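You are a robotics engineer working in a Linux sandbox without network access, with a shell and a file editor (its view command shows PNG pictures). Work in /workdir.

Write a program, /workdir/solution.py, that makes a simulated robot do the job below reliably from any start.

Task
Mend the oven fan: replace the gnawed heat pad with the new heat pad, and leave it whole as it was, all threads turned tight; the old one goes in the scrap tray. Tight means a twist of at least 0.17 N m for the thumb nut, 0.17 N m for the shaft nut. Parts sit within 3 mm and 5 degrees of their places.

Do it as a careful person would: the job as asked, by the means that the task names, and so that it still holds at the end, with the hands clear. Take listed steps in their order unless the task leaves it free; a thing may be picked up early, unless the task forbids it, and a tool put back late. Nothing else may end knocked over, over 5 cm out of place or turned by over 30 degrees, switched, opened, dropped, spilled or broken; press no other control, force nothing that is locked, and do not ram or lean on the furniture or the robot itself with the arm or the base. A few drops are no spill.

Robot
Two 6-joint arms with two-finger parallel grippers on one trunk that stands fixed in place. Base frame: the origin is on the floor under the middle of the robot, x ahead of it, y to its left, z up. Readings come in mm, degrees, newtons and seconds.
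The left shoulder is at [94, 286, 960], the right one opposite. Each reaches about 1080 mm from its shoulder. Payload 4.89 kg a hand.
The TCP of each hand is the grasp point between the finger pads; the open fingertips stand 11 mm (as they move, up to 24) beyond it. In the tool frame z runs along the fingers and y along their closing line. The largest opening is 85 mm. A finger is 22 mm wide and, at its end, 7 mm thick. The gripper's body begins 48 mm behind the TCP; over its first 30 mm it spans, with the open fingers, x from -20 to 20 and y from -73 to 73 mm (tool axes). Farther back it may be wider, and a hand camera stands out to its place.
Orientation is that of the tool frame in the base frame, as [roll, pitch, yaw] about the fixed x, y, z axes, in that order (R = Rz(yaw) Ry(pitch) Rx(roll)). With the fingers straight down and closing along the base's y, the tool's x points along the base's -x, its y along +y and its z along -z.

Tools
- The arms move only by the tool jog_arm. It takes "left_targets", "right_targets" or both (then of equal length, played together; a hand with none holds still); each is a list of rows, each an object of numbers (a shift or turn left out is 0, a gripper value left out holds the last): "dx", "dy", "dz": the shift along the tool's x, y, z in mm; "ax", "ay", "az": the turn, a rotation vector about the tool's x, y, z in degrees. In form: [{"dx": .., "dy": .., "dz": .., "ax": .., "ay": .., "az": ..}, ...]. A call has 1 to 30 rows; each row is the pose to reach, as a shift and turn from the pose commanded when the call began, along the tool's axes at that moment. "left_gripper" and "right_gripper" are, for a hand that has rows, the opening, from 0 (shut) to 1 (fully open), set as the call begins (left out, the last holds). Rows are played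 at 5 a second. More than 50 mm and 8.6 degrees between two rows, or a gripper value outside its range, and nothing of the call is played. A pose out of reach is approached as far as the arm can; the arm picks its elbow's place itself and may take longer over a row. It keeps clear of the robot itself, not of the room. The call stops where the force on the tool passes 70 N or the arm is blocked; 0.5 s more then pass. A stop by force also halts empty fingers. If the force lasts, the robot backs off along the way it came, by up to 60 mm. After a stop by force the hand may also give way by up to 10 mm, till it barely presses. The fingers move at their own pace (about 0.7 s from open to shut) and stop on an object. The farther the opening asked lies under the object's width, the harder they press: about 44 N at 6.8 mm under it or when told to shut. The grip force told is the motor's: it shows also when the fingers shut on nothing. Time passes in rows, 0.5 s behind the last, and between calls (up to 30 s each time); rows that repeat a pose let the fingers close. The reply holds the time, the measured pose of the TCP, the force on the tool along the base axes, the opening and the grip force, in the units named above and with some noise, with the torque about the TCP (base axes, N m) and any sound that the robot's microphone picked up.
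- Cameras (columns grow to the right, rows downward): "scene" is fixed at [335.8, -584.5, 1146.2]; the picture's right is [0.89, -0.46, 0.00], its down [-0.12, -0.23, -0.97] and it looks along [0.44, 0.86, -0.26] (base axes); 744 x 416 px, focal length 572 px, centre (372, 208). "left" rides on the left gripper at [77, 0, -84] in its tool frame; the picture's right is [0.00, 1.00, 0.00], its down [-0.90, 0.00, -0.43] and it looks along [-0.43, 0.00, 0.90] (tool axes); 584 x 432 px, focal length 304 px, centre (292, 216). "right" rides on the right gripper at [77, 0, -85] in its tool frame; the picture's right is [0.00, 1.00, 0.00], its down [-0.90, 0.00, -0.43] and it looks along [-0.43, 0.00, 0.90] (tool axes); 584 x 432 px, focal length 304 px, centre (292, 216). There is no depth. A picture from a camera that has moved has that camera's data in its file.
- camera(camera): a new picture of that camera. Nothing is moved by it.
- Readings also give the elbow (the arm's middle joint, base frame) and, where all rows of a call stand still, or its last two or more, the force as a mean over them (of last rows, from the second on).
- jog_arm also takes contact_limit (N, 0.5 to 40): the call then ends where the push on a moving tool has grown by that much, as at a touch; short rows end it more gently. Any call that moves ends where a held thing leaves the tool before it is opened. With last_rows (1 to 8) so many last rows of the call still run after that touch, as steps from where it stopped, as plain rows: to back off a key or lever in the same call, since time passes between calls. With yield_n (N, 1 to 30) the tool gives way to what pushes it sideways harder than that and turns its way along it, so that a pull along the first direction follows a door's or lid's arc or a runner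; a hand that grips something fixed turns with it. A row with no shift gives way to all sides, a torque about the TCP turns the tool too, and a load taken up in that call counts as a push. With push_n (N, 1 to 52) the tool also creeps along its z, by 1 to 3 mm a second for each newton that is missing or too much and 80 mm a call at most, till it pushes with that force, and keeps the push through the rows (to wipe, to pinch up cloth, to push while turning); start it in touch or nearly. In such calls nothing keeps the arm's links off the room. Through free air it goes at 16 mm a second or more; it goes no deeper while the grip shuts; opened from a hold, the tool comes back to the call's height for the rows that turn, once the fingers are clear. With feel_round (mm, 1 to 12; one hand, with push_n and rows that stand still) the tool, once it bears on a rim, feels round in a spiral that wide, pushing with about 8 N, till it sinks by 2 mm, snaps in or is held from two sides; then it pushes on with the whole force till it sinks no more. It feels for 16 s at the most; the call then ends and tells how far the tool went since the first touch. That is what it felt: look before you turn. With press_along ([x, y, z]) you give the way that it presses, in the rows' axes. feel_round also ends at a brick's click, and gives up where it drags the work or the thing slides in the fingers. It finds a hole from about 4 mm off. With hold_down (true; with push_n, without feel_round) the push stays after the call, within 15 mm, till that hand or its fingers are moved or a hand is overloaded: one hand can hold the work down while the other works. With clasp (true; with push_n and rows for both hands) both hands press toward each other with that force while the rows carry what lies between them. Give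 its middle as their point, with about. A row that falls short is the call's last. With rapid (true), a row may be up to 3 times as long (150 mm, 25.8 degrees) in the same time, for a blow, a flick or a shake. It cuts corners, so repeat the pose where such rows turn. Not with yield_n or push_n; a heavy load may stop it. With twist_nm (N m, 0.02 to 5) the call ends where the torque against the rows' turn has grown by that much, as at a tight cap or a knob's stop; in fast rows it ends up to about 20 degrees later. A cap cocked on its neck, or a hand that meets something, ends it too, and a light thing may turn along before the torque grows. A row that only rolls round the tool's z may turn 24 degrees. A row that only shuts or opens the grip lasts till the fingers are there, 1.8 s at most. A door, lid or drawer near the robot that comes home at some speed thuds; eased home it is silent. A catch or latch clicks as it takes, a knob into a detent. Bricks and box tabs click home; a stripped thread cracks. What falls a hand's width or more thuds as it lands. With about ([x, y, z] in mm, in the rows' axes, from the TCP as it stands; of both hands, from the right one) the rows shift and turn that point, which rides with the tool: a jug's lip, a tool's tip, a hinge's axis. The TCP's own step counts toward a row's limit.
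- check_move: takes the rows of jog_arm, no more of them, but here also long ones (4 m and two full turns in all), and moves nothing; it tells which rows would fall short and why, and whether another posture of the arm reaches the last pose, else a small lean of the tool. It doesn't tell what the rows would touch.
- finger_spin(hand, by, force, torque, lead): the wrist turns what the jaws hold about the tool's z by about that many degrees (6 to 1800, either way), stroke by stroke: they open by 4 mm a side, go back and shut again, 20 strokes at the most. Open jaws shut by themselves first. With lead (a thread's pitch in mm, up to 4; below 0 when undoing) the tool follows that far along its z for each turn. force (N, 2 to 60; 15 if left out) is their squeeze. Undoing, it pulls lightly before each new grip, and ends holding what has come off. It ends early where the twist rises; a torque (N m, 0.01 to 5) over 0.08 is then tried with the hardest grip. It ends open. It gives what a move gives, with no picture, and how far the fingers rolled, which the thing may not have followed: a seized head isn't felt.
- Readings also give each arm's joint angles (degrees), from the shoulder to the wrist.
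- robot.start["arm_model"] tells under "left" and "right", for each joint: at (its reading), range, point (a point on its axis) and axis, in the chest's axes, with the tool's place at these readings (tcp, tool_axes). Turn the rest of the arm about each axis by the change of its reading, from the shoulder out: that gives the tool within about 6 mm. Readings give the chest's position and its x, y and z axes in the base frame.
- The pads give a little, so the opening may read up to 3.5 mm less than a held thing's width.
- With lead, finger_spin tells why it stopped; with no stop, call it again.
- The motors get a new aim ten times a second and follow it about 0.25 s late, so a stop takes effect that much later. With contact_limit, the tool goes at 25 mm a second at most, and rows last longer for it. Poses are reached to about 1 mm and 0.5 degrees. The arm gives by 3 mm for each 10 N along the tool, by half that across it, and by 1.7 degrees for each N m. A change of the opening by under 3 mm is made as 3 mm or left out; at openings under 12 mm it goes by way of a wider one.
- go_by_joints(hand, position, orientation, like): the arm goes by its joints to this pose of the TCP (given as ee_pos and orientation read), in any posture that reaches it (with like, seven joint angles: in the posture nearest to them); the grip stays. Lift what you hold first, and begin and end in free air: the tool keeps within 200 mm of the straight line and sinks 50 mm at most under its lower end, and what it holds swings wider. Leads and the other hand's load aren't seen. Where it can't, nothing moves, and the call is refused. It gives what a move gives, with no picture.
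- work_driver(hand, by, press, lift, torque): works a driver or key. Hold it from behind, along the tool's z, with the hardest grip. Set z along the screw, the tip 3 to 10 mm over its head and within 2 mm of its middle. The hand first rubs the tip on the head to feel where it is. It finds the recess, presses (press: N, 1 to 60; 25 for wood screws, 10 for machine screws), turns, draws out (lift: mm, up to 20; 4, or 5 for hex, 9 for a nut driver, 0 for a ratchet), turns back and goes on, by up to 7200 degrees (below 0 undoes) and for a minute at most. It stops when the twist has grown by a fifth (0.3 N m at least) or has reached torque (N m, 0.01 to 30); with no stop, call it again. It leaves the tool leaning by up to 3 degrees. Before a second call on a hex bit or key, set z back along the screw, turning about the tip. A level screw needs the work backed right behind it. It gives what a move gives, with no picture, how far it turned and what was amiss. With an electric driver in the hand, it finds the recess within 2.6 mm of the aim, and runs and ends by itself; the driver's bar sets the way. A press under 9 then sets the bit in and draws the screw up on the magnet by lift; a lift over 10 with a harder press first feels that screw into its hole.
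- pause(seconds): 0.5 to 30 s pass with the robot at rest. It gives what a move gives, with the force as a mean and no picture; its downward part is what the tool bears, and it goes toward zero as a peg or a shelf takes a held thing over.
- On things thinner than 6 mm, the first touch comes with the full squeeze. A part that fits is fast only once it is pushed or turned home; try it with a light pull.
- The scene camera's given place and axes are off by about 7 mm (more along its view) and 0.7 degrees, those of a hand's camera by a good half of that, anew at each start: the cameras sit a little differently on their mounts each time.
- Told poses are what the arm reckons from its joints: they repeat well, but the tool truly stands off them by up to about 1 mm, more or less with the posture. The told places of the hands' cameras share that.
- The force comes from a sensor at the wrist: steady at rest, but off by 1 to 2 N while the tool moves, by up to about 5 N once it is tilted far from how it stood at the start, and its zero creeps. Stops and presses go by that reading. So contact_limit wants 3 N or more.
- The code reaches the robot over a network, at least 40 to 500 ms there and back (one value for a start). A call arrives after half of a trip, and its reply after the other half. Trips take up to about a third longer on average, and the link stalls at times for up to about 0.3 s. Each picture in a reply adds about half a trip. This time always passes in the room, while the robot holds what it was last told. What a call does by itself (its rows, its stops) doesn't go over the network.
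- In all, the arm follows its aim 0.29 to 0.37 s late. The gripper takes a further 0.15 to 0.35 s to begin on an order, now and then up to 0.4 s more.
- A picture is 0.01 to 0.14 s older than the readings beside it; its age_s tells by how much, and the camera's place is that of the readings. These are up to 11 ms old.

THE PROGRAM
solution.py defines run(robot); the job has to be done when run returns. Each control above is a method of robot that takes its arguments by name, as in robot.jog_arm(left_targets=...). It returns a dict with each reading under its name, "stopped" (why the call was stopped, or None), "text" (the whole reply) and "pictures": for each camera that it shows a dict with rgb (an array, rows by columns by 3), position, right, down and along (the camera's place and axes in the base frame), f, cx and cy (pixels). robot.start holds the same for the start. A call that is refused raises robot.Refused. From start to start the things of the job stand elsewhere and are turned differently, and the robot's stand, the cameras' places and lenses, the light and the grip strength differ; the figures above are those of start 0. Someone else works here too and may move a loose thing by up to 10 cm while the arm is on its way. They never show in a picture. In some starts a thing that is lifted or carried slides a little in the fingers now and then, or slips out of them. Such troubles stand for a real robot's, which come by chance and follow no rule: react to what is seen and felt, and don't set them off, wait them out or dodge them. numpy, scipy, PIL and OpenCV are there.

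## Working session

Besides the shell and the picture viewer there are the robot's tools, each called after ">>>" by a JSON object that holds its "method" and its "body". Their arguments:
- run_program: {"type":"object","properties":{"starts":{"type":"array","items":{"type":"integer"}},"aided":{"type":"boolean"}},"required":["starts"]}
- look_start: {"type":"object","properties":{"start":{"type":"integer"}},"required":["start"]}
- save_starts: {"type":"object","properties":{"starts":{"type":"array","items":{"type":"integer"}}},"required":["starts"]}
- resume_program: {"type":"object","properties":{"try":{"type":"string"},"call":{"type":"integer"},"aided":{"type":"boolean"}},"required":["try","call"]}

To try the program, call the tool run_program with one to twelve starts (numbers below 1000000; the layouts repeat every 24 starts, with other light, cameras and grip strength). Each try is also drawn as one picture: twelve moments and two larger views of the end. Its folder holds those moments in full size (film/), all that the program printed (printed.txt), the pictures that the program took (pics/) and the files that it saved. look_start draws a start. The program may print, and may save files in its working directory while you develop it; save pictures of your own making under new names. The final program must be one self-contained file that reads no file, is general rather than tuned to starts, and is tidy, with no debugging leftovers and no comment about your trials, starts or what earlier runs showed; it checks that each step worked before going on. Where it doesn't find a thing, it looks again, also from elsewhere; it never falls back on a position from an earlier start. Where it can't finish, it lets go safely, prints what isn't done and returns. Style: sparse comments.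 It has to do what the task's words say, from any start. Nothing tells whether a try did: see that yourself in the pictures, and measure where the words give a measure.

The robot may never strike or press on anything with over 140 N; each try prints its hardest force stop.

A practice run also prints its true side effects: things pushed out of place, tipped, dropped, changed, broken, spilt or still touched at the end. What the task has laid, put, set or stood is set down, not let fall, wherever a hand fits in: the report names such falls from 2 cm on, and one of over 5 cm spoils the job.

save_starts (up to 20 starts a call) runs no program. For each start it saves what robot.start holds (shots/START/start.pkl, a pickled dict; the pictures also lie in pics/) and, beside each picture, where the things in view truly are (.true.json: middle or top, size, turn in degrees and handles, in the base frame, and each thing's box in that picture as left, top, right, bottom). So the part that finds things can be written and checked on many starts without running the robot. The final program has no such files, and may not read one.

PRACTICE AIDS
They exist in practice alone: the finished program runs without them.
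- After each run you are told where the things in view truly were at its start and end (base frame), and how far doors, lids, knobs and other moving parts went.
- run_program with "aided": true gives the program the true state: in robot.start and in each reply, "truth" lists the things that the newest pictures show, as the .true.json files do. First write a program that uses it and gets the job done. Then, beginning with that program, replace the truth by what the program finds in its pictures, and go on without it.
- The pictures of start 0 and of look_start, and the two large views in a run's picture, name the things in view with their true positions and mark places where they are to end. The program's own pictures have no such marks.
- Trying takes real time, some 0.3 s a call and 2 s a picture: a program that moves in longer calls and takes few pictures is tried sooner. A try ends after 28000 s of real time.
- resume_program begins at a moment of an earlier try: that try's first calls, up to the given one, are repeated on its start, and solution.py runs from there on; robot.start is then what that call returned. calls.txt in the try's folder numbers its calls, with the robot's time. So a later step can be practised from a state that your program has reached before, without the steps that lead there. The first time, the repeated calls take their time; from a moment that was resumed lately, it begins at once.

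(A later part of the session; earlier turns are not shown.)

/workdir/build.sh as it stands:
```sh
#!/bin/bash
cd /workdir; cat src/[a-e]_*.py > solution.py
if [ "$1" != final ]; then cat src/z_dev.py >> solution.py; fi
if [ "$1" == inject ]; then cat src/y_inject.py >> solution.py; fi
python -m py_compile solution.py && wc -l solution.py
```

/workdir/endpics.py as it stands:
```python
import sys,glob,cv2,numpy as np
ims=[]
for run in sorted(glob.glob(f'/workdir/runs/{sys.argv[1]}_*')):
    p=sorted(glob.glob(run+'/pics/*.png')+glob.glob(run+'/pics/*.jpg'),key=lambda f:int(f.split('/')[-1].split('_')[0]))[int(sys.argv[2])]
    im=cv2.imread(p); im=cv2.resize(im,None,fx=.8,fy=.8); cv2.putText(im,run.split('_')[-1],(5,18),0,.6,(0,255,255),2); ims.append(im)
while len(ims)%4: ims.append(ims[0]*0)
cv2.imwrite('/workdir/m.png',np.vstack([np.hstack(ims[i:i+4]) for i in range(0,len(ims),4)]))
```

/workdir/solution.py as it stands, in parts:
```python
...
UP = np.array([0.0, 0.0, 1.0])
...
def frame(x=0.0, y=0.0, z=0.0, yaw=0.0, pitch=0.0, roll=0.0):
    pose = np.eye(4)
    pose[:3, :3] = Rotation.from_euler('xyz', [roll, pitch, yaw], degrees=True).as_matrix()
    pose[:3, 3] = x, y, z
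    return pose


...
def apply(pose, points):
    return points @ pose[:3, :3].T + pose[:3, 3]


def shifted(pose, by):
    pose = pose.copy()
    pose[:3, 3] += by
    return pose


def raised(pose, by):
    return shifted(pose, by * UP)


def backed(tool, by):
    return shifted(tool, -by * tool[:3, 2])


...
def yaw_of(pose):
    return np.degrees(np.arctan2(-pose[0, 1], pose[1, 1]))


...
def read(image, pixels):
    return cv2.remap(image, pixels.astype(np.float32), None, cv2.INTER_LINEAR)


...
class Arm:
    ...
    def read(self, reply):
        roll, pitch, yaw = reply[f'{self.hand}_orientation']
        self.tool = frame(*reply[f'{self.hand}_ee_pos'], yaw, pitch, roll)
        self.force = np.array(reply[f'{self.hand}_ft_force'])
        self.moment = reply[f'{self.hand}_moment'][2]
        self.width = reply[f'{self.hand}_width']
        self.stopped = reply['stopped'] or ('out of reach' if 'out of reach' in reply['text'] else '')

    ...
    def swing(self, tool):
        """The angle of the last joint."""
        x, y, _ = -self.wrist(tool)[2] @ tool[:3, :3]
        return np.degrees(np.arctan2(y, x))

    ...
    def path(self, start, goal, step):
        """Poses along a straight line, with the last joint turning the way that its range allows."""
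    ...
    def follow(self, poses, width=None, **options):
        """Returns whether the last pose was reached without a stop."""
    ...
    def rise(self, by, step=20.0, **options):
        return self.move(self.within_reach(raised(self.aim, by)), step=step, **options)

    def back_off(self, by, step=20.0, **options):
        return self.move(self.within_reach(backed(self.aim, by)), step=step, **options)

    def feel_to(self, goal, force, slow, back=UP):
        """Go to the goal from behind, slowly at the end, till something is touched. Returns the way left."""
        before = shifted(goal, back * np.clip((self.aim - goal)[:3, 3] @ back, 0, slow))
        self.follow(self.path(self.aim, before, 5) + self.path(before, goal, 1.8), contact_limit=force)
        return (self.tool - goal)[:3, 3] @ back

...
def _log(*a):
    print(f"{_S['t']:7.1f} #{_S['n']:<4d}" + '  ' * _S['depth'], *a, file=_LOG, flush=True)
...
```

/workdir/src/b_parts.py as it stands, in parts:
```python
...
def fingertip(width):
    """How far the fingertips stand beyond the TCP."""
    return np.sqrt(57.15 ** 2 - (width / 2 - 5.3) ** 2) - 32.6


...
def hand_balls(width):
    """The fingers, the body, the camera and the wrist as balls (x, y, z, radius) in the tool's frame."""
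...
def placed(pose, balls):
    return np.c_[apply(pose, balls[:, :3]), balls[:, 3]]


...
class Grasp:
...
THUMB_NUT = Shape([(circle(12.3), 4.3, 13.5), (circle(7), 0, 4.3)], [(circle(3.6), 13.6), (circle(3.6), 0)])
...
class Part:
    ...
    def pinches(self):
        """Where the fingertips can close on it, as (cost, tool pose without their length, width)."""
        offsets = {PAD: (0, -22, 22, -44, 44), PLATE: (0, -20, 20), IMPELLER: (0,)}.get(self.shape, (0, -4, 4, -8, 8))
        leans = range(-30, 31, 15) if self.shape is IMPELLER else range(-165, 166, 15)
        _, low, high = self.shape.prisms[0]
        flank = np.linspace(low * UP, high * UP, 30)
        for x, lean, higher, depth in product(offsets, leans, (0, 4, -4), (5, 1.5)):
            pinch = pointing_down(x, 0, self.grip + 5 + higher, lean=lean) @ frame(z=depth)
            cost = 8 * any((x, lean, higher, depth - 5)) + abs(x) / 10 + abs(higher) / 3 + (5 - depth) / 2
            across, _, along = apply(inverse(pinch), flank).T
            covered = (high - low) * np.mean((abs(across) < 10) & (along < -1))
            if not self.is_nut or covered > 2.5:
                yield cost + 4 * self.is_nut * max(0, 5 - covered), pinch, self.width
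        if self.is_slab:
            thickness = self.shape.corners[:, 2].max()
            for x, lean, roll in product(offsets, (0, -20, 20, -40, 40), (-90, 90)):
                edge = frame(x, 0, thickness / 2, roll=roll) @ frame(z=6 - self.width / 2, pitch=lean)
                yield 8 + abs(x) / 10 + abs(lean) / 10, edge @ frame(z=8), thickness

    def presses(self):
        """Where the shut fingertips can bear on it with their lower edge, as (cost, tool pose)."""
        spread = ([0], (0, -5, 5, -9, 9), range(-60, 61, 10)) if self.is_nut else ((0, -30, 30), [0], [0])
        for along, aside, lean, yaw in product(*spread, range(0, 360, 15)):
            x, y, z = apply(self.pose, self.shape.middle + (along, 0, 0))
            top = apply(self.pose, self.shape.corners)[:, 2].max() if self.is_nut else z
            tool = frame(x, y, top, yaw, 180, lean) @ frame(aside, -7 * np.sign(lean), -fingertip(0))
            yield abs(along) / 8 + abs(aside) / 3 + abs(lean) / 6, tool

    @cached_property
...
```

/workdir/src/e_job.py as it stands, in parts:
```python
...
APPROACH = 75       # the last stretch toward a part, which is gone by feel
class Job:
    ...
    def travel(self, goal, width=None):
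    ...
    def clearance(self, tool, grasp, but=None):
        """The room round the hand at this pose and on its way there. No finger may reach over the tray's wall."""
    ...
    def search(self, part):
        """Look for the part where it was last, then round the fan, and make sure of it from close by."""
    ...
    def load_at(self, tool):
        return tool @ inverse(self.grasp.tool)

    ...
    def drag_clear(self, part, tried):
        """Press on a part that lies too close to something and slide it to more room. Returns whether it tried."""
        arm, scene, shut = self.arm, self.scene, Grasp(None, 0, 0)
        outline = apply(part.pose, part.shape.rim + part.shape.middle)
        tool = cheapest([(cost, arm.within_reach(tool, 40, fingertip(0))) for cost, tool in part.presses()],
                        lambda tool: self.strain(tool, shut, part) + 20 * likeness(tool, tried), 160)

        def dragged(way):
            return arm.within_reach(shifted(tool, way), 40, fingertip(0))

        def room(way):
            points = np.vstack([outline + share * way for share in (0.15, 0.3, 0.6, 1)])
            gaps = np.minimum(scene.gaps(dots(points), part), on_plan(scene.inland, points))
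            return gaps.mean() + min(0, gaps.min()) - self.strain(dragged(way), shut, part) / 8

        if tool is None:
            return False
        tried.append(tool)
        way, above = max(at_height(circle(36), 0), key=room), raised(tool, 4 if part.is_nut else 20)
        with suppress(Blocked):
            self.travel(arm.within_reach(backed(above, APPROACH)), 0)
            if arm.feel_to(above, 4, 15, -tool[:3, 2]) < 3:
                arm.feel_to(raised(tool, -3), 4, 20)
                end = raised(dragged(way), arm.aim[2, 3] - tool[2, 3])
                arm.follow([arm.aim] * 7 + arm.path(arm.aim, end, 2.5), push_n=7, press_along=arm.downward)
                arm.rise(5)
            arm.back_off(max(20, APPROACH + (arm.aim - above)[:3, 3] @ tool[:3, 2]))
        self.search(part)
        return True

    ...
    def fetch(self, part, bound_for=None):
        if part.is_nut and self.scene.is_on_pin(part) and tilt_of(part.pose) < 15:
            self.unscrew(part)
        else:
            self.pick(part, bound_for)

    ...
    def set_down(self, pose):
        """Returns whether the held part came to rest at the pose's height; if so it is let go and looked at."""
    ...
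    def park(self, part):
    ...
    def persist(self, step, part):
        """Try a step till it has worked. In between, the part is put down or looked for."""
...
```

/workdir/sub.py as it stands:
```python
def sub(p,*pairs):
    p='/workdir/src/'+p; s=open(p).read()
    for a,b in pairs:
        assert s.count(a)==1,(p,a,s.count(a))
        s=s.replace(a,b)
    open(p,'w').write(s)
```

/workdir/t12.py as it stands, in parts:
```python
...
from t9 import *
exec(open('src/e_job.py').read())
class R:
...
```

```bash
cd /workdir; cut -c1-190 runs/049_start480010/log.txt | sed 's/T\[868.0, 245.*//' | head -30; cat pm.py
```

```text
  739.2 #6    STEP [823.  420.7 803. ] [-3.6  0.7  4.7] T[823.0, 462.0, 749.0] y60.0 t0 z[740.0, 759.0]
  741.4 #8    STEP [823.9 421.1 802. ] [-16.2   2.    8.2] T[823.0, 462.0, 749.0] y60.0 t0 z[740.0, 759.0]
  743.5 #10   STEP [825.6 421.3 801.8] [-25.    3.9   5.9] T[823.0, 462.0, 749.0] y60.0 t0 z[740.0, 759.0]
  745.7 #12   STEP [826.6 421.6 801.7] [-35.    4.5   7.7] T[823.0, 462.0, 749.0] y60.0 t0 z[740.0, 759.0]
  747.9 #14   STEP [826.7 421.6 801.9] [-39.6   5.6  12.3] T[823.0, 462.0, 749.0] y60.0 t0 z[740.0, 759.0]
  750.1 #16   STEP [826.6 421.8 802.2] [-43.7   5.1  10. ] T[823.0, 462.0, 749.0] y60.0 t0 z[740.0, 759.0]
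  752.6 #18      >> stopped in row 4 (left hand): the force on the tool passed its limit at 91 N (the readings are from after the stop); the commanded pose is now the mea [831.2, 401.0, 824.
  771.9 #23   STEP [910.  366.8 784.7] [ 3.  -2.2  2.6] T[895.0, 351.0, 747.0] y-32.0 t0 z[740.0, 754.0] 
  774.2 #25   STEP [914.4 366.9 774. ] [-0.8 -1.8  3.6] T[896.0, 351.0, 747.0] y-32.0 t5 z[739.0, 756.0] 
  776.4 #27   STEP [916.1 367.2 774.1] [-1.5 -1.5  8.3] T[897.0, 351.0, 748.0] y-33.0 t12 z[738.0, 759.0] 
  778.3 #28      >> left hand out of reach, approached as far as the arm can: row 6 (row 6: joint 3 at its end (1 is at the shoulder); short by 1.0 mm and 0.0 degrees) [916.8, 366.7, 774.3] 
  778.3 #29   STEP [916.8 366.7 774.3] [-1.1 -1.2  8.4] T[898.0, 350.0, 748.0] y-33.0 t15 z[737.0, 759.0] 
  780.3 #30      >> left hand out of reach, approached as far as the arm can: row 6 (row 6: joint 3 at its end (1 is at the shoulder); short by 1.0 mm and 0.0 degrees) [916.4, 366.4, 774.3] 
  780.3 #31   STEP [916.4 366.4 774.3] [-0.9 -1.5  6.2] T[898.0, 350.0, 748.0] y-33.0 t13 z[738.0, 759.0] 
  782.3 #32      >> left hand out of reach, approached as far as the arm can: row 6 (row 6: joint 3 at its end (1 is at the shoulder); short by 1.0 mm and 0.0 degrees) [916.5, 366.4, 774.3] 
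  782.3 #33   STEP [916.5 366.4 774.3] [-1.1 -1.5  6.2] T[898.0, 350.0, 748.0] y-33.0 t14 z[738.0, 759.0] 
  785.0 #35   withdraw
  787.0 #37        >> the left forearm leant on something, up to 20 N | stopped in row 2 (left hand): the arm was blocked (forearm on something outside); the commanded pose [932.9, 427.2, 83
  790.3 #38        >> the left forearm leant on something, up to 6 N [668.5, 294.0, 1020.5] [0.3, -0.9, 1.0] [0.13, 0.04, -0.03] 85.0
  790.3 #38   cpu 9
import sys,glob,cv2,numpy as np
run,cols,sc=sys.argv[1],int(sys.argv[2]),float(sys.argv[3]); ims=[]
for n in sys.argv[4:]:
    p=glob.glob(f'/workdir/runs/{run}/pics/{int(n):03d}_*.png')[0]
    im=cv2.resize(cv2.imread(p),None,fx=sc,fy=sc); cv2.putText(im,n,(5,18),0,.6,(0,255,255),2); ims.append(im)
while len(ims)%cols: ims.append(ims[0]*0)
cv2.imwrite('/workdir/m.png',np.vstack([np.hstack(ims[i:i+cols]) for i in range(0,len(ims),cols)]))
```

```bash
cd /workdir && cut -c1-260 runs/047_start480010/moves.txt | awk '{n=substr($2,2)+0; if ((n>=72&&n<=79)||(n>=94&&n<=102)||(n>=154&&n<=162)) print}' | sed 's/stopped in row/STOP/; s/the force on the tool changed by.*//'
```

```text
 1042.8 #72 jog_arm n=21 [ -32.38   19.15   27.65   12.55    2.46 -144.97] {'left_gripper': 0.4588235294117647} [928.0, 358.7, 843.3] [-178.9, -9.6, -165.0] [0.2, -1.0, 0.9] [0.13, 0.01, -0.03] 38.8 
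 1046.1 #74 jog_arm n=12 [ 4.78  1.05 50.8  -0.72  3.93 -0.12] {'contact_limit': 4} [915.6, 355.9, 794.3] [-179.7, -13.1, -164.9] [-0.7, -2.1, 1.2] [0.31, -0.13, -0.06] 38.8 
 1048.0 #76 jog_arm n=10 [ 0.77  0.15 24.13 -0.28  1.6  -0.02] {'contact_limit': 4} [911.5, 355.1, 780.6] [-179.9, -14.9, -165.3] [0.9, -1.6, 1.1] [0.2, 0.02, -0.07] 38.8 STOP 6 (left hand): 
 1048.9 #77 jog_arm n=1 [0. 0. 0. 0. 0. 0.] {'left_gripper': 0.4588235294117647} [911.5, 355.1, 780.7] [-179.9, -14.9, -165.3] [0.7, -1.5, 1.1] [0.2, 0.0, -0.07] 38.8 
 1050.4 #78 jog_arm n=4 [  0.    -0.   -64.83   0.91  -5.42   0.25] {} [928.0, 359.6, 843.2] [-179.1, -9.8, -165.5] [0.1, -1.8, 0.8] [0.26, -0.01, -0.08] 38.8 
 1122.4 #94 jog_arm n=23 [ -31.64  -50.76   24.85   -3.89  -50.32 -155.17] {'left_gripper': 0.4588235294117647} [875.3, 404.6, 845.7] [-145.0, 7.5, -145.6] [-0.2, -1.5, 0.2] [0.23, 0.01, 0.03] 39.2 
 1126.3 #95 jog_arm n=16 [  35.58   46.55   18.12   21.85   17.3  -101.39] {'left_gripper': 0.4588235294117647} [835.2, 411.5, 799.9] [179.9, -59.8, -45.0] [-1.0, -1.8, 0.0] [0.25, -0.06, 0.17] 39.2 
 1129.6 #97 jog_arm n=12 [ 0.12  0.06 51.1   0.03  0.06  0.  ] {'contact_limit': 4} [866.7, 380.1, 775.0] [-179.9, -59.8, -45.1] [-0.5, -1.9, 0.2] [0.26, 0.01, 0.16] 39.2 
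 1131.9 #99 jog_arm n=10 [-0.11  0.11 24.11 -0.    0.06 -0.02] {'contact_limit': 4} [876.2, 369.5, 766.2] [-179.9, -59.8, -45.2] [-1.1, -2.9, 0.0] [0.32, -0.04, 0.21] 39.2 STOP 8 (left hand): 
 1132.8 #100 jog_arm n=1 [0. 0. 0. 0. 0. 0.] {'left_gripper': 0.4588235294117647} [876.1, 369.6, 766.3] [-179.9, -59.8, -45.2] [-0.9, -3.0, 0.1] [0.33, -0.02, 0.21] 39.2 
 1134.2 #101 jog_arm n=4 [  0.     0.   -67.34   0.    -0.     0.  ] {} [835.2, 410.7, 800.1] [-180.0, -59.8, -45.1] [-0.6, -2.0, 0.1] [0.27, -0.02, 0.15] 39.2 
 1375.8 #154 jog_arm n=19 [ -39.01   24.98   27.36    9.42    4.94 -130.36] {'left_gripper': 0.38823529411764707} [929.0, 350.1, 842.8] [179.6, -8.4, -180.0] [-0.8, -0.4, 1.3] [0.04, -0.15, -0.02] 32.9 
 1379.1 #156 jog_arm n=12 [ 5.61 -0.24 50.58  0.3   4.52  0.06] {'contact_limit': 4} [915.3, 350.5, 794.4] [179.9, -13.3, 179.9] [-0.5, -1.1, 0.9] [0.13, -0.1, -0.05] 32.9 
 1381.9 #158 jog_arm n=10 [ 0.53 -0.03 24.1   0.1   1.41 -0.01] {'contact_limit': 4} [909.7, 350.5, 770.8] [179.9, -14.3, 179.9] [-1.0, -0.3, 1.0] [0.05, -0.17, 0.0] 32.9 
 1383.4 #160 jog_arm n=1 [0. 0. 0. 0. 0. 0.] {'left_gripper': 0.1411764705882353} [909.7, 350.6, 770.7] [179.9, -14.3, 179.9] [-1.2, -0.2, 1.1] [0.03, -0.21, 0.0] 23.4 
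 1387.4 #162 jog_arm n=16 [  0.     0.   -75.    -0.43  -5.98  -0.12] {'contact_limit': 15} [928.1, 350.7, 842.7] [179.5, -8.3, 179.9] [-0.6, -0.9, -0.3] [0.12, -0.12, -0.05] 23.4 
```

```bash
cd /workdir && python - <<'E'
from sub import sub
sub('b_parts.py',('''        """Where the shut fingertips can bear on it with their lower edge, as (cost, tool pose)."""
        spread = ([0], (0, -5, 5, -9, 9), range(-60, 61, 10)) if self.is_nut else ((0, -30, 30), [0], [0])
''','''        """Where the shut fingertips can bear on it, as (cost, tool pose). Leaning, they reach past its middle."""
        spread = ([0], (0, -4, 4), range(-60, 61, 10)) if self.is_nut else ((0, -30, 30), [0], [0])
'''),
('''            tool = frame(x, y, top, yaw, 180, lean) @ frame(aside, -7 * np.sign(lean), -fingertip(0))
            yield abs(along) / 8 + abs(aside) / 3 + abs(lean) / 6, tool
''','''            edge = frame(x, y, top, yaw) @ frame(aside, -5 * np.sign(lean), pitch=180, roll=lean)
            yield abs(along) / 8 + abs(aside) / 2 + abs(lean) / 6, edge @ frame(0, -7 * np.sign(lean), -fingertip(0))
'''))
sub('e_job.py',('''        if tool is None:
            return False
        tried.append(tool)
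''','''        if tool is None or self.clearance(tool, shut, part) < -1.5:
            return False
        tried.append(tool)
'''))
E
python - <<'E'
exec(''.join(open(f'/workdir/src/{n}.py').read() for n in 'a_geometry b_parts'.split()))
np.set_printoptions(suppress=True,precision=1)
p=Part('t',THUMB_NUT,'brass',0,24,3,52,86,pose=np.eye(4))
for c,t in p.presses():
    if abs(c-50/6)<1e-6 and abs(t[0,2])<1e-6:
        b=placed(t,hand_balls(0)); low=b[b[:,2]<b[:,2].min()+.01]; print(t[:3,2],low[:,:3].min(0),low[:,:3].max(0))
E
cat > src/x_bay.py <<'E'

# ---- experiment: shove a thumb nut in under the bracket's near side, then pick it up ----
_steps0 = Job.steps
def _steps(self):
    scene = self.scene
    def bay():
        arm = self.arm; part = scene.thumb_nuts[1]
        self.fetch(part)
        f = scene.front; side = scene.fan[:3, 0] * np.sign(scene.fan[:3, 0] @ (0, arm.side, 0))
        spot = frame(*scene.fan[:3, 3] + 53 * side + 62 * f, yaw_of(self.load_at(arm.tool)))
        spot = min((spot @ frame(yaw=a) for a in range(0, 360, 15)), key=self.strain_at)
        self.set_down(spot)
        top = apply(part.pose, 13.5 * UP) + 6 * f
        tools = [frame(*top, np.degrees(np.arctan2(f[1], f[0])) - 90 + a, 180, lean) @ frame(0, -7 * np.sign(lean), -fingertip(0)) for a, lean in ((0, 50), (180, -50))]
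        tool = min(tools, key=lambda t: abs(arm.swing(t)))
        _log('push', tool[:3, 2], f, self.clearance(tool, Grasp(None, 0, 0), part))
        above = raised(tool, 4)
        self.travel(backed(above, APPROACH), 0)
        arm.feel_to(above, 4, 15, -tool[:3, 2]); arm.feel_to(raised(tool, -3), 4, 20)
        arm.follow([arm.aim] * 7 + arm.path(arm.aim, shifted(arm.aim, -(62 - DEPTH[int(abs(scene.fan[0, 3])) % len(DEPTH)]) * f), 2.5), push_n=6, press_along=arm.downward)
        arm.rise(5); arm.back_off(75)
        self.search(part)
        _log('IN BAY', apply(inverse(scene.fan), part.pose[:3, 3]))
        self.persist(self.remove if False else (lambda p: (self.fetch(p), self.park(p))), part)
    return _steps0(self)[:4] + [('bay', bay)]
Job.steps = _steps
DEPTH = (22,)
E
./build.sh && cat src/x_bay.py >> solution.py
```

```text
[ 0.   0.8 -0.6] [-11.    4.4  12.7] [11.   4.4 12.7]
[-0.  -0.8 -0.6] [-11.   -4.4  12.7] [11.  -4.4 12.7]
[ 0.  -0.8 -0.6] [-11.   -4.4  12.7] [11.  -4.4 12.7]
[ 0.   0.8 -0.6] [-11.    4.4  12.7] [11.   4.4 12.7]
1899 solution.py
```

>>> {"method": "run_program", "body": {"starts": [1,3,14], "aided": true}}

```text
start 1: the program ran to its end; ended at 535 s after 205 calls; force stops 0; side effects: none; picture: runs/050_start1/film.png
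truly, at the start (base frame, mm): new heat pad middle [725.0, 221.0, 746.0], turned 113.0 degrees; clamp plate middle [818.0, 297.0, 831.0], turned -90.0 degrees; fan impeller middle [818.0, 297.0, 859.0], turned -90.0 degrees; thumb nut middle [818.0, 245.0, 833.0], turned -90.0 degrees; shaft nut middle [818.0, 297.0, 877.0], turned -90.0 degrees; gnawed heat pad middle [818.0, 297.0, 816.0], turned -90.0 degrees; scrap tray top [780.0, 16.0, 744.0], turned -67.0 degrees
truly, at the end (base frame, mm): new heat pad middle [725.0, 221.0, 746.0], turned 113.0 degrees; clamp plate middle [818.0, 297.0, 831.0], turned -90.0 degrees; fan impeller middle [743.0, 477.0, 749.0], turned -90.0 degrees; thumb nut middle [879.0, 94.0, 747.0], turned -35.0 degrees; thumb nut middle [818.0, 245.0, 833.0], turned -90.0 degrees; shaft nut middle [864.0, 461.0, 749.0], turned 120.0 degrees; gnawed heat pad middle [818.0, 297.0, 816.0], turned -90.0 degrees; scrap tray top [780.0, 16.0, 744.0], turned -67.0 degrees; scrap tray middle [780.0, 16.0, 752.0], turned -67.0 degrees
The heat pad is replaced and the fan is whole again.

start 3: the program ran to its end; ended at 329 s after 153 calls; force stops 0; side effects: fan nut is still touched; picture: runs/050_start3/film.png
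truly, at the start (base frame, mm): new heat pad middle [769.0, -121.0, 746.0], turned 39.0 degrees; clamp plate middle [894.0, -121.0, 831.0], turned -135.0 degrees; fan impeller middle [894.0, -121.0, 859.0], turned -135.0 degrees; thumb nut middle [858.0, -158.0, 833.0], turned -135.0 degrees; shaft nut middle [894.0, -121.0, 877.0], turned -135.0 degrees; gnawed heat pad middle [894.0, -121.0, 816.0], turned -135.0 degrees; scrap tray top [827.0, -271.0, 744.0], turned -163.0 degrees; scrap tray middle [827.0, -271.0, 752.0], turned -163.0 degrees
truly, at the end (base frame, mm): new heat pad middle [769.0, -121.0, 746.0], turned 39.0 degrees; clamp plate middle [894.0, -121.0, 831.0], turned -135.0 degrees; fan impeller middle [895.0, -496.0, 749.0], turned -165.0 degrees; thumb nut middle [813.0, -116.0, 791.0], turned -85.0 degrees; thumb nut middle [858.0, -158.0, 833.0], turned -135.0 degrees; shaft nut middle [864.0, -391.0, 749.0], turned 74.0 degrees; gnawed heat pad middle [894.0, -121.0, 816.0], turned -135.0 degrees; scrap tray top [827.0, -271.0, 744.0], turned -163.0 degrees; scrap tray middle [827.0, -271.0, 752.0], turned -163.0 degrees; oven fan leaflet middle [1188.0, -266.0, 873.0], turned -133.0 degrees
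CRASH TypeError("'NoneType' object is not subscriptable")

start 14: the program ran to its end; ended at 528 s after 205 calls; force stops 0; side effects: none; picture: runs/050_start14/film.png
truly, at the start (base frame, mm): new heat pad middle [748.0, 147.0, 746.0], turned 94.0 degrees; clamp plate middle [818.0, 297.0, 831.0], turned -90.0 degrees; fan impeller middle [818.0, 297.0, 859.0], turned -90.0 degrees; thumb nut middle [818.0, 349.0, 833.0], turned -90.0 degrees; thumb nut middle [818.0, 245.0, 833.0], turned -90.0 degrees; shaft nut middle [818.0, 297.0, 877.0], turned -90.0 degrees; gnawed heat pad middle [818.0, 297.0, 816.0], turned -90.0 degrees; scrap tray top [871.0, 67.0, 744.0], turned -90.0 degrees
truly, at the end (base frame, mm): new heat pad middle [748.0, 147.0, 746.0], turned 94.0 degrees; clamp plate middle [818.0, 297.0, 831.0], turned -90.0 degrees; fan impeller middle [742.0, 477.0, 749.0], turned -90.0 degrees; thumb nut middle [908.0, 530.0, 747.0], turned 18.0 degrees; thumb nut middle [818.0, 245.0, 833.0], turned -90.0 degrees; shaft nut middle [863.0, 462.0, 749.0], turned 119.0 degrees; gnawed heat pad middle [818.0, 297.0, 816.0], turned -90.0 degrees; scrap tray top [871.0, 67.0, 744.0], turned -90.0 degrees; scrap tray middle [871.0, 67.0, 752.0], turned -90.0 degrees
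The heat pad is replaced and the fan is whole again.
```

```bash
cd /workdir; for s in 1 3 14; do echo == $s; sed -n '/push/,$p' runs/050_start$s/log.txt | cut -c1-200 | awk '!/identify/ || /view[0-9]+ view[0-9]+ view[0-9]+ view/' | sed 's/(view[^)]*)//; s/T\[[0-9., -]*833.0\][^T]*//' | head -34; done
```

```text
== 1
  326.3 #143  push [ 0.77 -0.   -0.64] [-1.  0.  0.] 22.219548735617934
  346.9 #149  search thumb nut+52
  387.6 #164    identify  thumb nut+52 <797.5 348.8 741.1 y-25.0 t0.0> -> True <797.2 349.2 741.1 y-25.0 t0.0> 0.84 alt 0.62/t30 
  387.6 #164  IN BAY [52.61 21.96  0.  ]
  387.6 #164  pick thumb nut+52 None
  387.6 #164    choose_grasp thumb nut+52 None () -> <-15.3 0.0 27.6 y0.0 t150.0> w24/39 
  387.6 #164    drag_clear thumb nut+52 ()
  441.3 #171      search thumb nut+52
  479.9 #186        identify  thumb nut+52 <763.7 358.8 741.1 y-25.0 t0.0> -> True <763.7 358.8 741.1 y-25.0 t0.0> 1.06 alt 0.71/t40 T[763.0, 359.0, 747.0] y-34.0 t0 z[740
  479.9 #186    choose_grasp thumb nut+52 None () -> <-8.0 -0.0 27.2 y-0.0 t180.0> w24/39 
  502.2 #188    locate view42 thumb nut+52 -> True <763.7 358.9 741.1 y-25.0 t0.0> 1.10 T[763.0, 359.0, 747.0] y-34.0 t0 z[740.0, 754.0] 
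  505.9 #190    locate view43 thumb nut+52 -> True <763.4 358.9 741.1 y-25.0 t0.0> 1.02 T[763.0, 359.0, 747.0] y-34.0 t0 z[740.0, 754.0] 
  509.1 #192    locate view44 thumb nut+52 -> True <763.3 358.7 741.1 y-25.0 t0.0> 0.97 T[763.0, 359.0, 747.0] y-34.0 t0 z[740.0, 754.0] 
  511.1 #194    take thumb nut+52 <763.5 358.8 741.1 y-25.0 t0.0> 24 -> None [  8.6   -0.17 -27.15  -0.1    0.1   -0.1 ] w24.5 T[763.0, 359.0, 747.0] y-34.0 t0 z[740.0, 754.0] 
  513.1 #195  park thumb nut+52
  513.1 #195    choose_spot thumb nut+52 () -> <879.2 93.6 741.1 y-25.0 t0.0> 
  513.1 #195    set_down <879.2 93.6 741.1 y-25.0 t0.0>
  513.1 #195      carry 153 high 25 rows, swing -31 -12
  520.5 #197      check_hold -> False [  8.6   -0.17 -27.15  -0.1    0.1   -0.1 ] <878.9 93.2 778.4 y-25.0 t0.1> T[878.0, 93.0, 784.0] y-34.0 t0 z[777.0, 791.0] 
  524.8 #199      release
  527.7 #202      locate view47 thumb nut+52 -> True <879.6 94.4 741.1 y-25.0 t0.0> 1.14 T[879.0, 94.0, 747.0] y-35.0 t0 z[740.0, 754.0] 
  527.7 #202  withdraw
  534.9 #205  cpu 128
== 3
== 14
  324.0 #143  push [ 0.77 -0.   -0.64] [-1.  0.  0.] 23.79536815475211
  344.3 #149  search thumb nut+52
  384.5 #164    identify  thumb nut+52 <794.1 353.3 739.9 y-25.6 t0.0> -> True <793.8 353.1 739.9 y-25.6 t0.0> 0.92 alt 0.66/t84 
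  384.5 #164  IN BAY [55.16 23.94  0.  ]
  384.5 #164  pick thumb nut+52 None
  384.5 #164    choose_grasp thumb nut+52 None () -> <-15.3 0.0 27.6 y-0.0 t150.0> w24/39 
  384.5 #164    drag_clear thumb nut+52 ()
  438.4 #171      search thumb nut+52
  476.3 #186        identify  thumb nut+52 <760.6 360.1 739.9 y-25.6 t0.0> -> True <760.6 360.2 739.2 y-25.6 t0.0> 1.08 alt 0.73/t45 T[761.0, 359.0, 747.0] y-33.0 t0 z[740
  476.3 #186    choose_grasp thumb nut+52 None () -> <-8.0 -0.0 27.2 y-0.0 t180.0> w24/39 
  496.1 #188    locate view42 thumb nut+52 -> True <760.2 359.6 739.2 y-25.6 t0.0> 1.14 T[761.0, 359.0, 747.0] y-33.0 t0 z[740.0, 754.0] 
  499.6 #190    locate view43 thumb nut+52 -> True <759.9 359.8 739.2 y-25.6 t0.0> 1.10 T[761.0, 359.0, 747.0] y-33.0 t0 z[740.0, 754.0] 
  502.8 #192    locate view44 thumb nut+52 -> True <760.4 359.5 739.2 y-25.6 t0.0> 1.01 T[761.0, 359.0, 747.0] y-33.0 t0 z[740.0, 754.0] 
  504.5 #194    take thumb nut+52 <762.5 359.4 739.2 y-25.6 t0.0> 24 -> None [ 10.46   0.61 -27.41  -0.     0.1    0.  ] w23.6 T[763.0, 359.0, 747.0] y-42.0 t0 z[740.0, 754.0] 
  506.4 #195  park thumb nut+52
  506.4 #195    choose_spot thumb nut+52 () -> <907.7 529.9 739.9 y34.4 t0.0> 
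  506.4 #195    set_down <907.7 529.9 739.9 y34.4 t0.0>
  506.4 #195      carry 103 high 23 rows, swing -32 18
  513.8 #197      check_hold -> False [ 10.46   0.61 -27.41  -0.     0.1    0.  ] <907.8 530.3 776.9 y34.3 t0.2> T[908.0, 530.0, 785.0] y17.0 t0 z[778.0, 792.0] 
  517.9 #199      release
  520.8 #202      locate view47 thumb nut+52 -> True <908.1 530.6 739.9 y34.6 t0.0> 1.19 T[908.0, 530.0, 747.0] y18.0 t0 z[740.0, 754.0] 
  520.8 #202  withdraw
  528.3 #205  cpu 126
```

```bash
cd /workdir && grep -A12 CRASH runs/050_start3/log.txt | grep -E "File|set_down" | tail -3; grep -A4 "set_down" runs/050_start3/log.txt | tail -6 | cut -c1-150; python - <<'E'
from sub import sub
sub('b_parts.py',('''                yield cost + 4 * self.is_nut * max(0, 5 - covered), pinch, self.width
''','''                yield cost + self.is_nut * (4 * max(0, 5 - covered) + abs(x)), pinch, self.width
'''))
E
./build.sh final && cp solution.py final_v3.py && awk 'length>120' solution.py | wc -l; python -m pyflakes solution.py 2>&1 | head; grep -n "#" solution.py
```

```text
  File "solution.py", line 1789, in run
  File "solution.py", line 1912, in bay
  File "solution.py", line 60, in apply
--
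  315.1 #147  set_down <811.9 -115.0 739.4 y-17.1 t0.0>
  315.1 #147    carry 154 high 42 rows, swing 150 -30
  325.4 #150    check_hold -> True [  0.24   1.48 -29.91   2.79  -5.21   0.13] <811.6 -115.3 773.5 y-17.3 t0.1> T[813.0, -117.0, 780.0] y-85.0 t6 z[77
  328.9 #153  CRASH Traceback (most recent call last):
  File "solution.py", line 1893, in run
1798 solution.py
0
python3.13: No module named pyflakes
28:# Geometry
225:# The hand
283:    tool: np.ndarray                # in the part's frame
286:    lined_up: np.ndarray = None     # the same, once a part pinched askew has swung into line
289:# The parts, each with its origin in the middle of its underside
320:# Bounds on log(G/R), log(G/B) and log brightness, all taken relative to the bench top.
333:# How far a fit may shift a shape along, and turn it about, three level axes.
345:    period: float           # its symmetry about the upright; 0 if it is round
346:    width: float = 0.0      # where it is gripped
347:    grip: float = 0.0       # height of the fingertips over its underside
348:    offset: float = 0.0     # its seat along the bracket,
349:    level: float = 0.0      # and over the bench
352:    felt: tuple = (0, 0)    # how far its pin is felt to stand from where it is seen
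426:# Vision
746:# The arm
831:        # Rows count from the commanded pose. It is followed here, and corrected by the readings after free moves.
906:# What is known of the bench and the things on it
1102:# The job
1105:APPROACH = 75       # the last stretch toward a part, which is gone by feel
1113:        self.held = None        # the part in the hand,
1114:        self.grasp = None       # and how it is held
1116:    # Moving about
1217:    # Seeing
1335:    # Holding
1386:    # Picking up
1514:    # Setting down
1587:        # From right above, the part would hide the tray.
1621:    # Threads
1711:    # Steps
```

>>> {"method": "run_program", "body": {"starts": [480015,480016,480017,480018,480019,480020,480021,480022,480023,480024,480025,480026]}}

```text
start 480015: the program ran to its end; ended at 1031 s after 465 calls; force stops 0; side effects: none; picture: runs/051_start480015/film.png
truly, at the start (base frame, mm): new heat pad middle [726.0, 141.0, 746.0], turned -128.0 degrees; clamp plate middle [818.0, 247.0, 831.0], turned -90.0 degrees; fan impeller middle [818.0, 247.0, 859.0], turned -90.0 degrees; thumb nut middle [818.0, 299.0, 833.0], turned -90.0 degrees; thumb nut middle [818.0, 195.0, 833.0], turned -90.0 degrees; shaft nut middle [818.0, 247.0, 877.0], turned -90.0 degrees; gnawed heat pad middle [818.0, 247.0, 816.0], turned -90.0 degrees; scrap tray top [917.0, -23.0, 744.0], turned -58.0 degrees
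truly, at the end (base frame, mm): new heat pad middle [819.0, 246.0, 816.0], turned -90.0 degrees; clamp plate middle [818.0, 247.0, 831.0], turned -90.0 degrees; fan impeller middle [818.0, 246.0, 859.0], turned -90.0 degrees; thumb nut middle [818.0, 195.0, 833.0], turned 117.0 degrees; shaft nut middle [818.0, 247.0, 877.0], turned 109.0 degrees; gnawed heat pad middle [912.0, -16.0, 750.0], turned -58.0 degrees
The thumb nut is tight at 0.41 N m.
The thumb nut is tight at 0.28 N m.
The shaft nut is tight at 0.29 N m.
The heat pad is replaced and the fan is whole again.

start 480016: the program ran to its end; ended at 991 s after 459 calls; force stops 0; side effects: none; picture: runs/051_start480016/film.png
truly, at the start (base frame, mm): new heat pad middle [703.0, 316.0, 746.0], turned 88.0 degrees; clamp plate middle [818.0, 347.0, 831.0], turned -90.0 degrees; fan impeller middle [818.0, 347.0, 859.0], turned -90.0 degrees; thumb nut middle [818.0, 399.0, 833.0], turned -90.0 degrees; thumb nut middle [818.0, 295.0, 833.0], turned -90.0 degrees; shaft nut middle [818.0, 347.0, 877.0], turned -90.0 degrees; gnawed heat pad middle [818.0, 347.0, 816.0], turned -90.0 degrees; scrap tray top [750.0, 67.0, 744.0], turned 142.0 degrees
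truly, at the end (base frame, mm): new heat pad middle [819.0, 347.0, 816.0], turned 90.0 degrees; clamp plate middle [818.0, 348.0, 831.0], turned -90.0 degrees; fan impeller middle [818.0, 347.0, 859.0], turned -90.0 degrees; thumb nut middle [818.0, 295.0, 833.0], turned 64.0 degrees; shaft nut middle [818.0, 347.0, 877.0], turned 129.0 degrees; gnawed heat pad middle [750.0, 66.0, 750.0], turned 141.0 degrees; scrap tray top [750.0, 67.0, 744.0], turned 142.0 degrees; scrap tray middle [750.0, 67.0, 752.0], turned 142.0 degrees
The thumb nut is tight at 0.29 N m.
The thumb nut is tight at 0.33 N m.
The shaft nut is tight at 0.28 N m.
The heat pad is replaced and the fan is whole again.

start 480017: the program ran to its end; ended at 1129 s after 464 calls; force stops 0; side effects: none; picture: runs/051_start480017/film.png
truly, at the start (base frame, mm): new heat pad middle [712.0, 283.0, 746.0], turned 135.0 degrees; clamp plate middle [818.0, 347.0, 831.0], turned -90.0 degrees; fan impeller middle [818.0, 347.0, 859.0], turned -90.0 degrees; thumb nut middle [818.0, 399.0, 833.0], turned -90.0 degrees; thumb nut middle [818.0, 295.0, 833.0], turned -90.0 degrees; shaft nut middle [818.0, 347.0, 877.0], turned -90.0 degrees; gnawed heat pad middle [818.0, 347.0, 816.0], turned -90.0 degrees; scrap tray top [748.0, 69.0, 744.0], turned -88.0 degrees
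truly, at the end (base frame, mm): new heat pad middle [819.0, 347.0, 816.0], turned 90.0 degrees; clamp plate middle [818.0, 347.0, 831.0], turned -90.0 degrees; fan impeller middle [818.0, 346.0, 859.0], turned -90.0 degrees; thumb nut middle [818.0, 295.0, 833.0], turned 149.0 degrees; shaft nut middle [818.0, 347.0, 877.0], turned 126.0 degrees; gnawed heat pad middle [749.0, 69.0, 750.0], turned -88.0 degrees; scrap tray top [748.0, 69.0, 744.0], turned -88.0 degrees; scrap tray middle [748.0, 69.0, 752.0], turned -88.0 degrees
The thumb nut is tight at 0.32 N m.
The thumb nut is tight at 0.31 N m.
The shaft nut is tight at 0.29 N m.
The heat pad is replaced and the fan is whole again.

start 480018: the program ran to its end; ended at 1010 s after 475 calls; force stops 0; side effects: none; picture: runs/051_start480018/film.png
truly, at the start (base frame, mm): new heat pad middle [756.0, 77.0, 746.0], turned -109.0 degrees; clamp plate middle [868.0, 247.0, 831.0], turned -90.0 degrees; fan impeller middle [868.0, 247.0, 859.0], turned -90.0 degrees; thumb nut middle [868.0, 299.0, 833.0], turned -90.0 degrees; thumb nut middle [868.0, 195.0, 833.0], turned -90.0 degrees; shaft nut middle [868.0, 247.0, 877.0], turned -90.0 degrees; gnawed heat pad middle [868.0, 247.0, 816.0], turned -90.0 degrees; scrap tray top [931.0, -8.0, 744.0], turned -64.0 degrees
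truly, at the end (base frame, mm): new heat pad middle [867.0, 247.0, 816.0], turned -90.0 degrees; clamp plate middle [869.0, 248.0, 831.0], turned -90.0 degrees; fan impeller middle [869.0, 247.0, 859.0], turned -90.0 degrees; thumb nut middle [868.0, 195.0, 833.0], turned 75.0 degrees; shaft nut middle [868.0, 247.0, 877.0], turned 106.0 degrees; gnawed heat pad middle [925.0, -1.0, 750.0], turned -65.0 degrees
The thumb nut is tight at 0.32 N m.
The thumb nut is tight at 0.32 N m.
The shaft nut is tight at 0.32 N m.
The heat pad is replaced and the fan is whole again.

start 480019: the program ran to its end; ended at 1018 s after 456 calls; force stops 0; side effects: none; picture: runs/051_start480019/film.png
truly, at the start (base frame, mm): new heat pad middle [796.0, 186.0, 746.0], turned 44.0 degrees; clamp plate middle [918.0, 347.0, 831.0], turned -90.0 degrees; fan impeller middle [918.0, 347.0, 859.0], turned -90.0 degrees; thumb nut middle [918.0, 295.0, 833.0], turned -90.0 degrees; shaft nut middle [918.0, 347.0, 877.0], turned -90.0 degrees; gnawed heat pad middle [918.0, 347.0, 816.0], turned -90.0 degrees; scrap tray top [992.0, 115.0, 744.0], turned -65.0 degrees
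truly, at the end (base frame, mm): new heat pad middle [918.0, 347.0, 816.0], turned 90.0 degrees; clamp plate middle [918.0, 348.0, 831.0], turned -90.0 degrees; fan impeller middle [918.0, 347.0, 859.0], turned -90.0 degrees; thumb nut middle [918.0, 295.0, 833.0], turned 130.0 degrees; shaft nut middle [918.0, 347.0, 877.0], turned 131.0 degrees; gnawed heat pad middle [977.0, 117.0, 750.0], turned 115.0 degrees; scrap tray top [989.0, 114.0, 744.0], turned -65.0 degrees; scrap tray middle [989.0, 114.0, 752.0], turned -65.0 degrees
The thumb nut is tight at 0.31 N m.
The thumb nut is tight at 0.36 N m.
The shaft nut is tight at 0.30 N m.
The heat pad is replaced and the fan is whole again.

start 480020: the program ran to its end; ended at 1100 s after 467 calls; force stops 0; side effects: none; picture: runs/051_start480020/film.png
truly, at the start (base frame, mm): new heat pad middle [697.0, 169.0, 746.0], turned 64.0 degrees; clamp plate middle [818.0, 247.0, 831.0], turned -90.0 degrees; fan impeller middle [818.0, 247.0, 859.0], turned -90.0 degrees; thumb nut middle [818.0, 299.0, 833.0], turned -90.0 degrees; thumb nut middle [818.0, 195.0, 833.0], turned -90.0 degrees; shaft nut middle [818.0, 247.0, 877.0], turned -90.0 degrees; gnawed heat pad middle [818.0, 247.0, 816.0], turned -90.0 degrees; scrap tray top [888.0, -18.0, 744.0], turned -97.0 degrees
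truly, at the end (base frame, mm): new heat pad middle [818.0, 247.0, 816.0], turned 90.0 degrees; clamp plate middle [818.0, 247.0, 831.0], turned -90.0 degrees; fan impeller middle [818.0, 247.0, 859.0], turned -90.0 degrees; thumb nut middle [818.0, 195.0, 833.0], turned 161.0 degrees; shaft nut middle [818.0, 247.0, 877.0], turned 107.0 degrees
The thumb nut is tight at 0.37 N m.
The thumb nut is tight at 0.34 N m.
The shaft nut is tight at 0.29 N m.
The heat pad is replaced and the fan is whole again.

start 480021: the program ran to its end; ended at 1048 s after 483 calls; force stops 0; side effects: none; picture: runs/051_start480021/film.png
truly, at the start (base frame, mm): new heat pad middle [723.0, 145.0, 746.0], turned -164.0 degrees; clamp plate middle [818.0, 347.0, 831.0], turned -90.0 degrees; fan impeller middle [818.0, 347.0, 859.0], turned -90.0 degrees; thumb nut middle [818.0, 295.0, 833.0], turned -90.0 degrees; shaft nut middle [818.0, 347.0, 877.0], turned -90.0 degrees; gnawed heat pad middle [818.0, 347.0, 816.0], turned -90.0 degrees; scrap tray top [899.0, 122.0, 744.0], turned -75.0 degrees
truly, at the end (base frame, mm): new heat pad middle [819.0, 347.0, 816.0], turned -90.0 degrees; clamp plate middle [819.0, 347.0, 831.0], turned -90.0 degrees; fan impeller middle [818.0, 346.0, 859.0], turned -90.0 degrees; thumb nut middle [818.0, 295.0, 833.0], turned 152.0 degrees; shaft nut middle [818.0, 347.0, 877.0], turned 112.0 degrees; gnawed heat pad middle [897.0, 123.0, 750.0], turned -75.0 degrees; scrap tray top [899.0, 122.0, 744.0], turned -75.0 degrees; scrap tray middle [899.0, 122.0, 752.0], turned -75.0 degrees
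The thumb nut is tight at 0.32 N m.
The thumb nut is tight at 0.28 N m.
The shaft nut is tight at 0.39 N m.
The heat pad is replaced and the fan is whole again.

start 480022: the program ran to its end; ended at 1059 s after 463 calls; force stops 0; side effects: none; picture: runs/051_start480022/film.png
truly, at the start (base frame, mm): new heat pad middle [725.0, 19.0, 746.0], turned 101.0 degrees; clamp plate middle [818.0, 297.0, 831.0], turned -90.0 degrees; fan impeller middle [818.0, 297.0, 859.0], turned -90.0 degrees; thumb nut middle [818.0, 349.0, 833.0], turned -90.0 degrees; thumb nut middle [818.0, 245.0, 833.0], turned -90.0 degrees; shaft nut middle [818.0, 297.0, 877.0], turned -90.0 degrees; gnawed heat pad middle [818.0, 297.0, 816.0], turned -90.0 degrees; scrap tray top [906.0, 80.0, 744.0], turned -94.0 degrees
truly, at the end (base frame, mm): new heat pad middle [817.0, 299.0, 816.0], turned 89.0 degrees; clamp plate middle [819.0, 296.0, 831.0], turned -90.0 degrees; fan impeller middle [818.0, 297.0, 859.0], turned -90.0 degrees; thumb nut middle [818.0, 245.0, 833.0], turned 17.0 degrees; shaft nut middle [818.0, 297.0, 877.0], turned 119.0 degrees; gnawed heat pad middle [906.0, 80.0, 750.0], turned -94.0 degrees; scrap tray top [906.0, 80.0, 744.0], turned -94.0 degrees
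The thumb nut is tight at 0.28 N m.
The thumb nut is tight at 0.31 N m.
The shaft nut is tight at 0.45 N m.
The heat pad is replaced and the fan is whole again.

start 480023: the program ran to its end; ended at 1154 s after 504 calls; force stops 0; side effects: none; picture: runs/051_start480023/film.png
truly, at the start (base frame, mm): new heat pad middle [763.0, 271.0, 746.0], turned 139.0 degrees; clamp plate middle [868.0, 297.0, 831.0], turned -90.0 degrees; fan impeller middle [868.0, 297.0, 859.0], turned -90.0 degrees; thumb nut middle [868.0, 245.0, 833.0], turned -90.0 degrees; shaft nut middle [868.0, 297.0, 877.0], turned -90.0 degrees; gnawed heat pad middle [868.0, 297.0, 816.0], turned -90.0 degrees; scrap tray top [823.0, 42.0, 744.0], turned -34.0 degrees
truly, at the end (base frame, mm): new heat pad middle [868.0, 296.0, 816.0], turned 90.0 degrees; clamp plate middle [868.0, 298.0, 831.0], turned -90.0 degrees; fan impeller middle [868.0, 297.0, 859.0], turned -90.0 degrees; thumb nut middle [868.0, 245.0, 833.0], turned 82.0 degrees; shaft nut middle [868.0, 297.0, 877.0], turned 119.0 degrees; gnawed heat pad middle [822.0, 43.0, 750.0], turned 147.0 degrees; scrap tray top [823.0, 42.0, 744.0], turned -34.0 degrees; scrap tray middle [823.0, 42.0, 752.0], turned -34.0 degrees
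Trying again: the thumb nut slipped out of the fingers.
The thumb nut is tight at 0.35 N m.
The thumb nut is tight at 0.33 N m.
The shaft nut is tight at 0.28 N m.
The heat pad is replaced and the fan is whole again.

start 480024: the program ran to its end; ended at 1050 s after 464 calls; force stops 0; side effects: none; picture: runs/051_start480024/film.png
truly, at the start (base frame, mm): new heat pad middle [715.0, 147.0, 746.0], turned 67.0 degrees; clamp plate middle [818.0, 247.0, 831.0], turned -90.0 degrees; fan impeller middle [818.0, 247.0, 859.0], turned -90.0 degrees; thumb nut middle [818.0, 195.0, 833.0], turned -90.0 degrees; shaft nut middle [818.0, 247.0, 877.0], turned -90.0 degrees; gnawed heat pad middle [818.0, 247.0, 816.0], turned -90.0 degrees; scrap tray top [827.0, -40.0, 744.0], turned -90.0 degrees
truly, at the end (base frame, mm): new heat pad middle [819.0, 247.0, 816.0], turned 90.0 degrees; clamp plate middle [819.0, 248.0, 831.0], turned -90.0 degrees; fan impeller middle [818.0, 247.0, 859.0], turned -90.0 degrees; thumb nut middle [818.0, 195.0, 833.0], turned 133.0 degrees; shaft nut middle [818.0, 247.0, 877.0], turned 120.0 degrees; gnawed heat pad middle [827.0, -42.0, 750.0], turned -90.0 degrees
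The thumb nut is tight at 0.33 N m.
The thumb nut is tight at 0.33 N m.
The shaft nut is tight at 0.31 N m.
The heat pad is replaced and the fan is whole again.

start 480025: the program ran to its end; ended at 1212 s after 487 calls; force stops 0; side effects: none; picture: runs/051_start480025/film.png
truly, at the start (base frame, mm): new heat pad middle [725.0, 221.0, 746.0], turned 113.0 degrees; clamp plate middle [818.0, 297.0, 831.0], turned -90.0 degrees; fan impeller middle [818.0, 297.0, 859.0], turned -90.0 degrees; thumb nut middle [818.0, 245.0, 833.0], turned -90.0 degrees; shaft nut middle [818.0, 297.0, 877.0], turned -90.0 degrees; gnawed heat pad middle [818.0, 297.0, 816.0], turned -90.0 degrees; scrap tray top [780.0, 16.0, 744.0], turned -67.0 degrees; scrap tray middle [780.0, 16.0, 752.0], turned -67.0 degrees
truly, at the end (base frame, mm): new heat pad middle [818.0, 296.0, 816.0], turned 90.0 degrees; clamp plate middle [819.0, 297.0, 831.0], turned -90.0 degrees; fan impeller middle [819.0, 297.0, 859.0], turned -90.0 degrees; thumb nut middle [818.0, 245.0, 833.0], turned 149.0 degrees; shaft nut middle [818.0, 297.0, 877.0], turned 104.0 degrees; gnawed heat pad middle [780.0, 16.0, 750.0], turned -67.0 degrees; scrap tray top [780.0, 16.0, 744.0], turned -67.0 degrees; scrap tray middle [780.0, 16.0, 752.0], turned -67.0 degrees
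Trying again: the thumb nut slipped out of the fingers.
The thumb nut is tight at 0.35 N m.
The thumb nut is tight at 0.28 N m.
The shaft nut is tight at 0.40 N m.
The heat pad is replaced and the fan is whole again.

start 480026: the program ran to its end; ended at 982 s after 458 calls; force stops 0; side effects: none; picture: runs/051_start480026/film.png
truly, at the start (base frame, mm): new heat pad middle [739.0, 176.0, 746.0], turned 160.0 degrees; clamp plate middle [818.0, 297.0, 831.0], turned -90.0 degrees; fan impeller middle [818.0, 297.0, 859.0], turned -90.0 degrees; thumb nut middle [818.0, 349.0, 833.0], turned -90.0 degrees; thumb nut middle [818.0, 245.0, 833.0], turned -90.0 degrees; shaft nut middle [818.0, 297.0, 877.0], turned -90.0 degrees; gnawed heat pad middle [818.0, 297.0, 816.0], turned -90.0 degrees; scrap tray top [917.0, 48.0, 744.0], turned -97.0 degrees
truly, at the end (base frame, mm): new heat pad middle [819.0, 297.0, 816.0], turned 90.0 degrees; clamp plate middle [818.0, 297.0, 831.0], turned -90.0 degrees; fan impeller middle [817.0, 297.0, 859.0], turned -90.0 degrees; thumb nut middle [818.0, 245.0, 833.0], turned 165.0 degrees; shaft nut middle [818.0, 297.0, 877.0], turned 104.0 degrees; gnawed heat pad middle [915.0, 56.0, 750.0], turned -97.0 degrees; scrap tray top [917.0, 48.0, 744.0], turned -97.0 degrees
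The thumb nut is tight at 0.33 N m.
The thumb nut is tight at 0.30 N m.
The shaft nut is tight at 0.33 N m.
The heat pad is replaced and the fan is whole again.
```

```bash
cd /workdir; cat nutpics.py; python nutpics.py 051 && cp m.png m2.png && python endpics.py 051 -1
```

```text
import sys,glob,cv2,numpy as np
ims=[]
for run in sorted(glob.glob(f'/workdir/runs/{sys.argv[1]}_*')):
    ps=sorted(glob.glob(run+'/pics/*.png'),key=lambda f:int(f.split('/')[-1].split('_')[0]))
    n=[int(f.split('/')[-1].split('_')[0]) for f in ps]
    big=[i+1 for i in range(len(n)-1) if n[i+1]-n[i]>28]
    im=cv2.imread(ps[big[-2]]); im=cv2.resize(im,None,fx=.8,fy=.8); cv2.putText(im,run.split('_')[-1]+f' {len(big)}',(5,18),0,.6,(0,255,255),2); ims.append(im)
while len(ims)%4: ims.append(ims[0]*0)
cv2.imwrite('/workdir/m.png',np.vstack([np.hstack(ims[i:i+4]) for i in range(0,len(ims),4)]))
```

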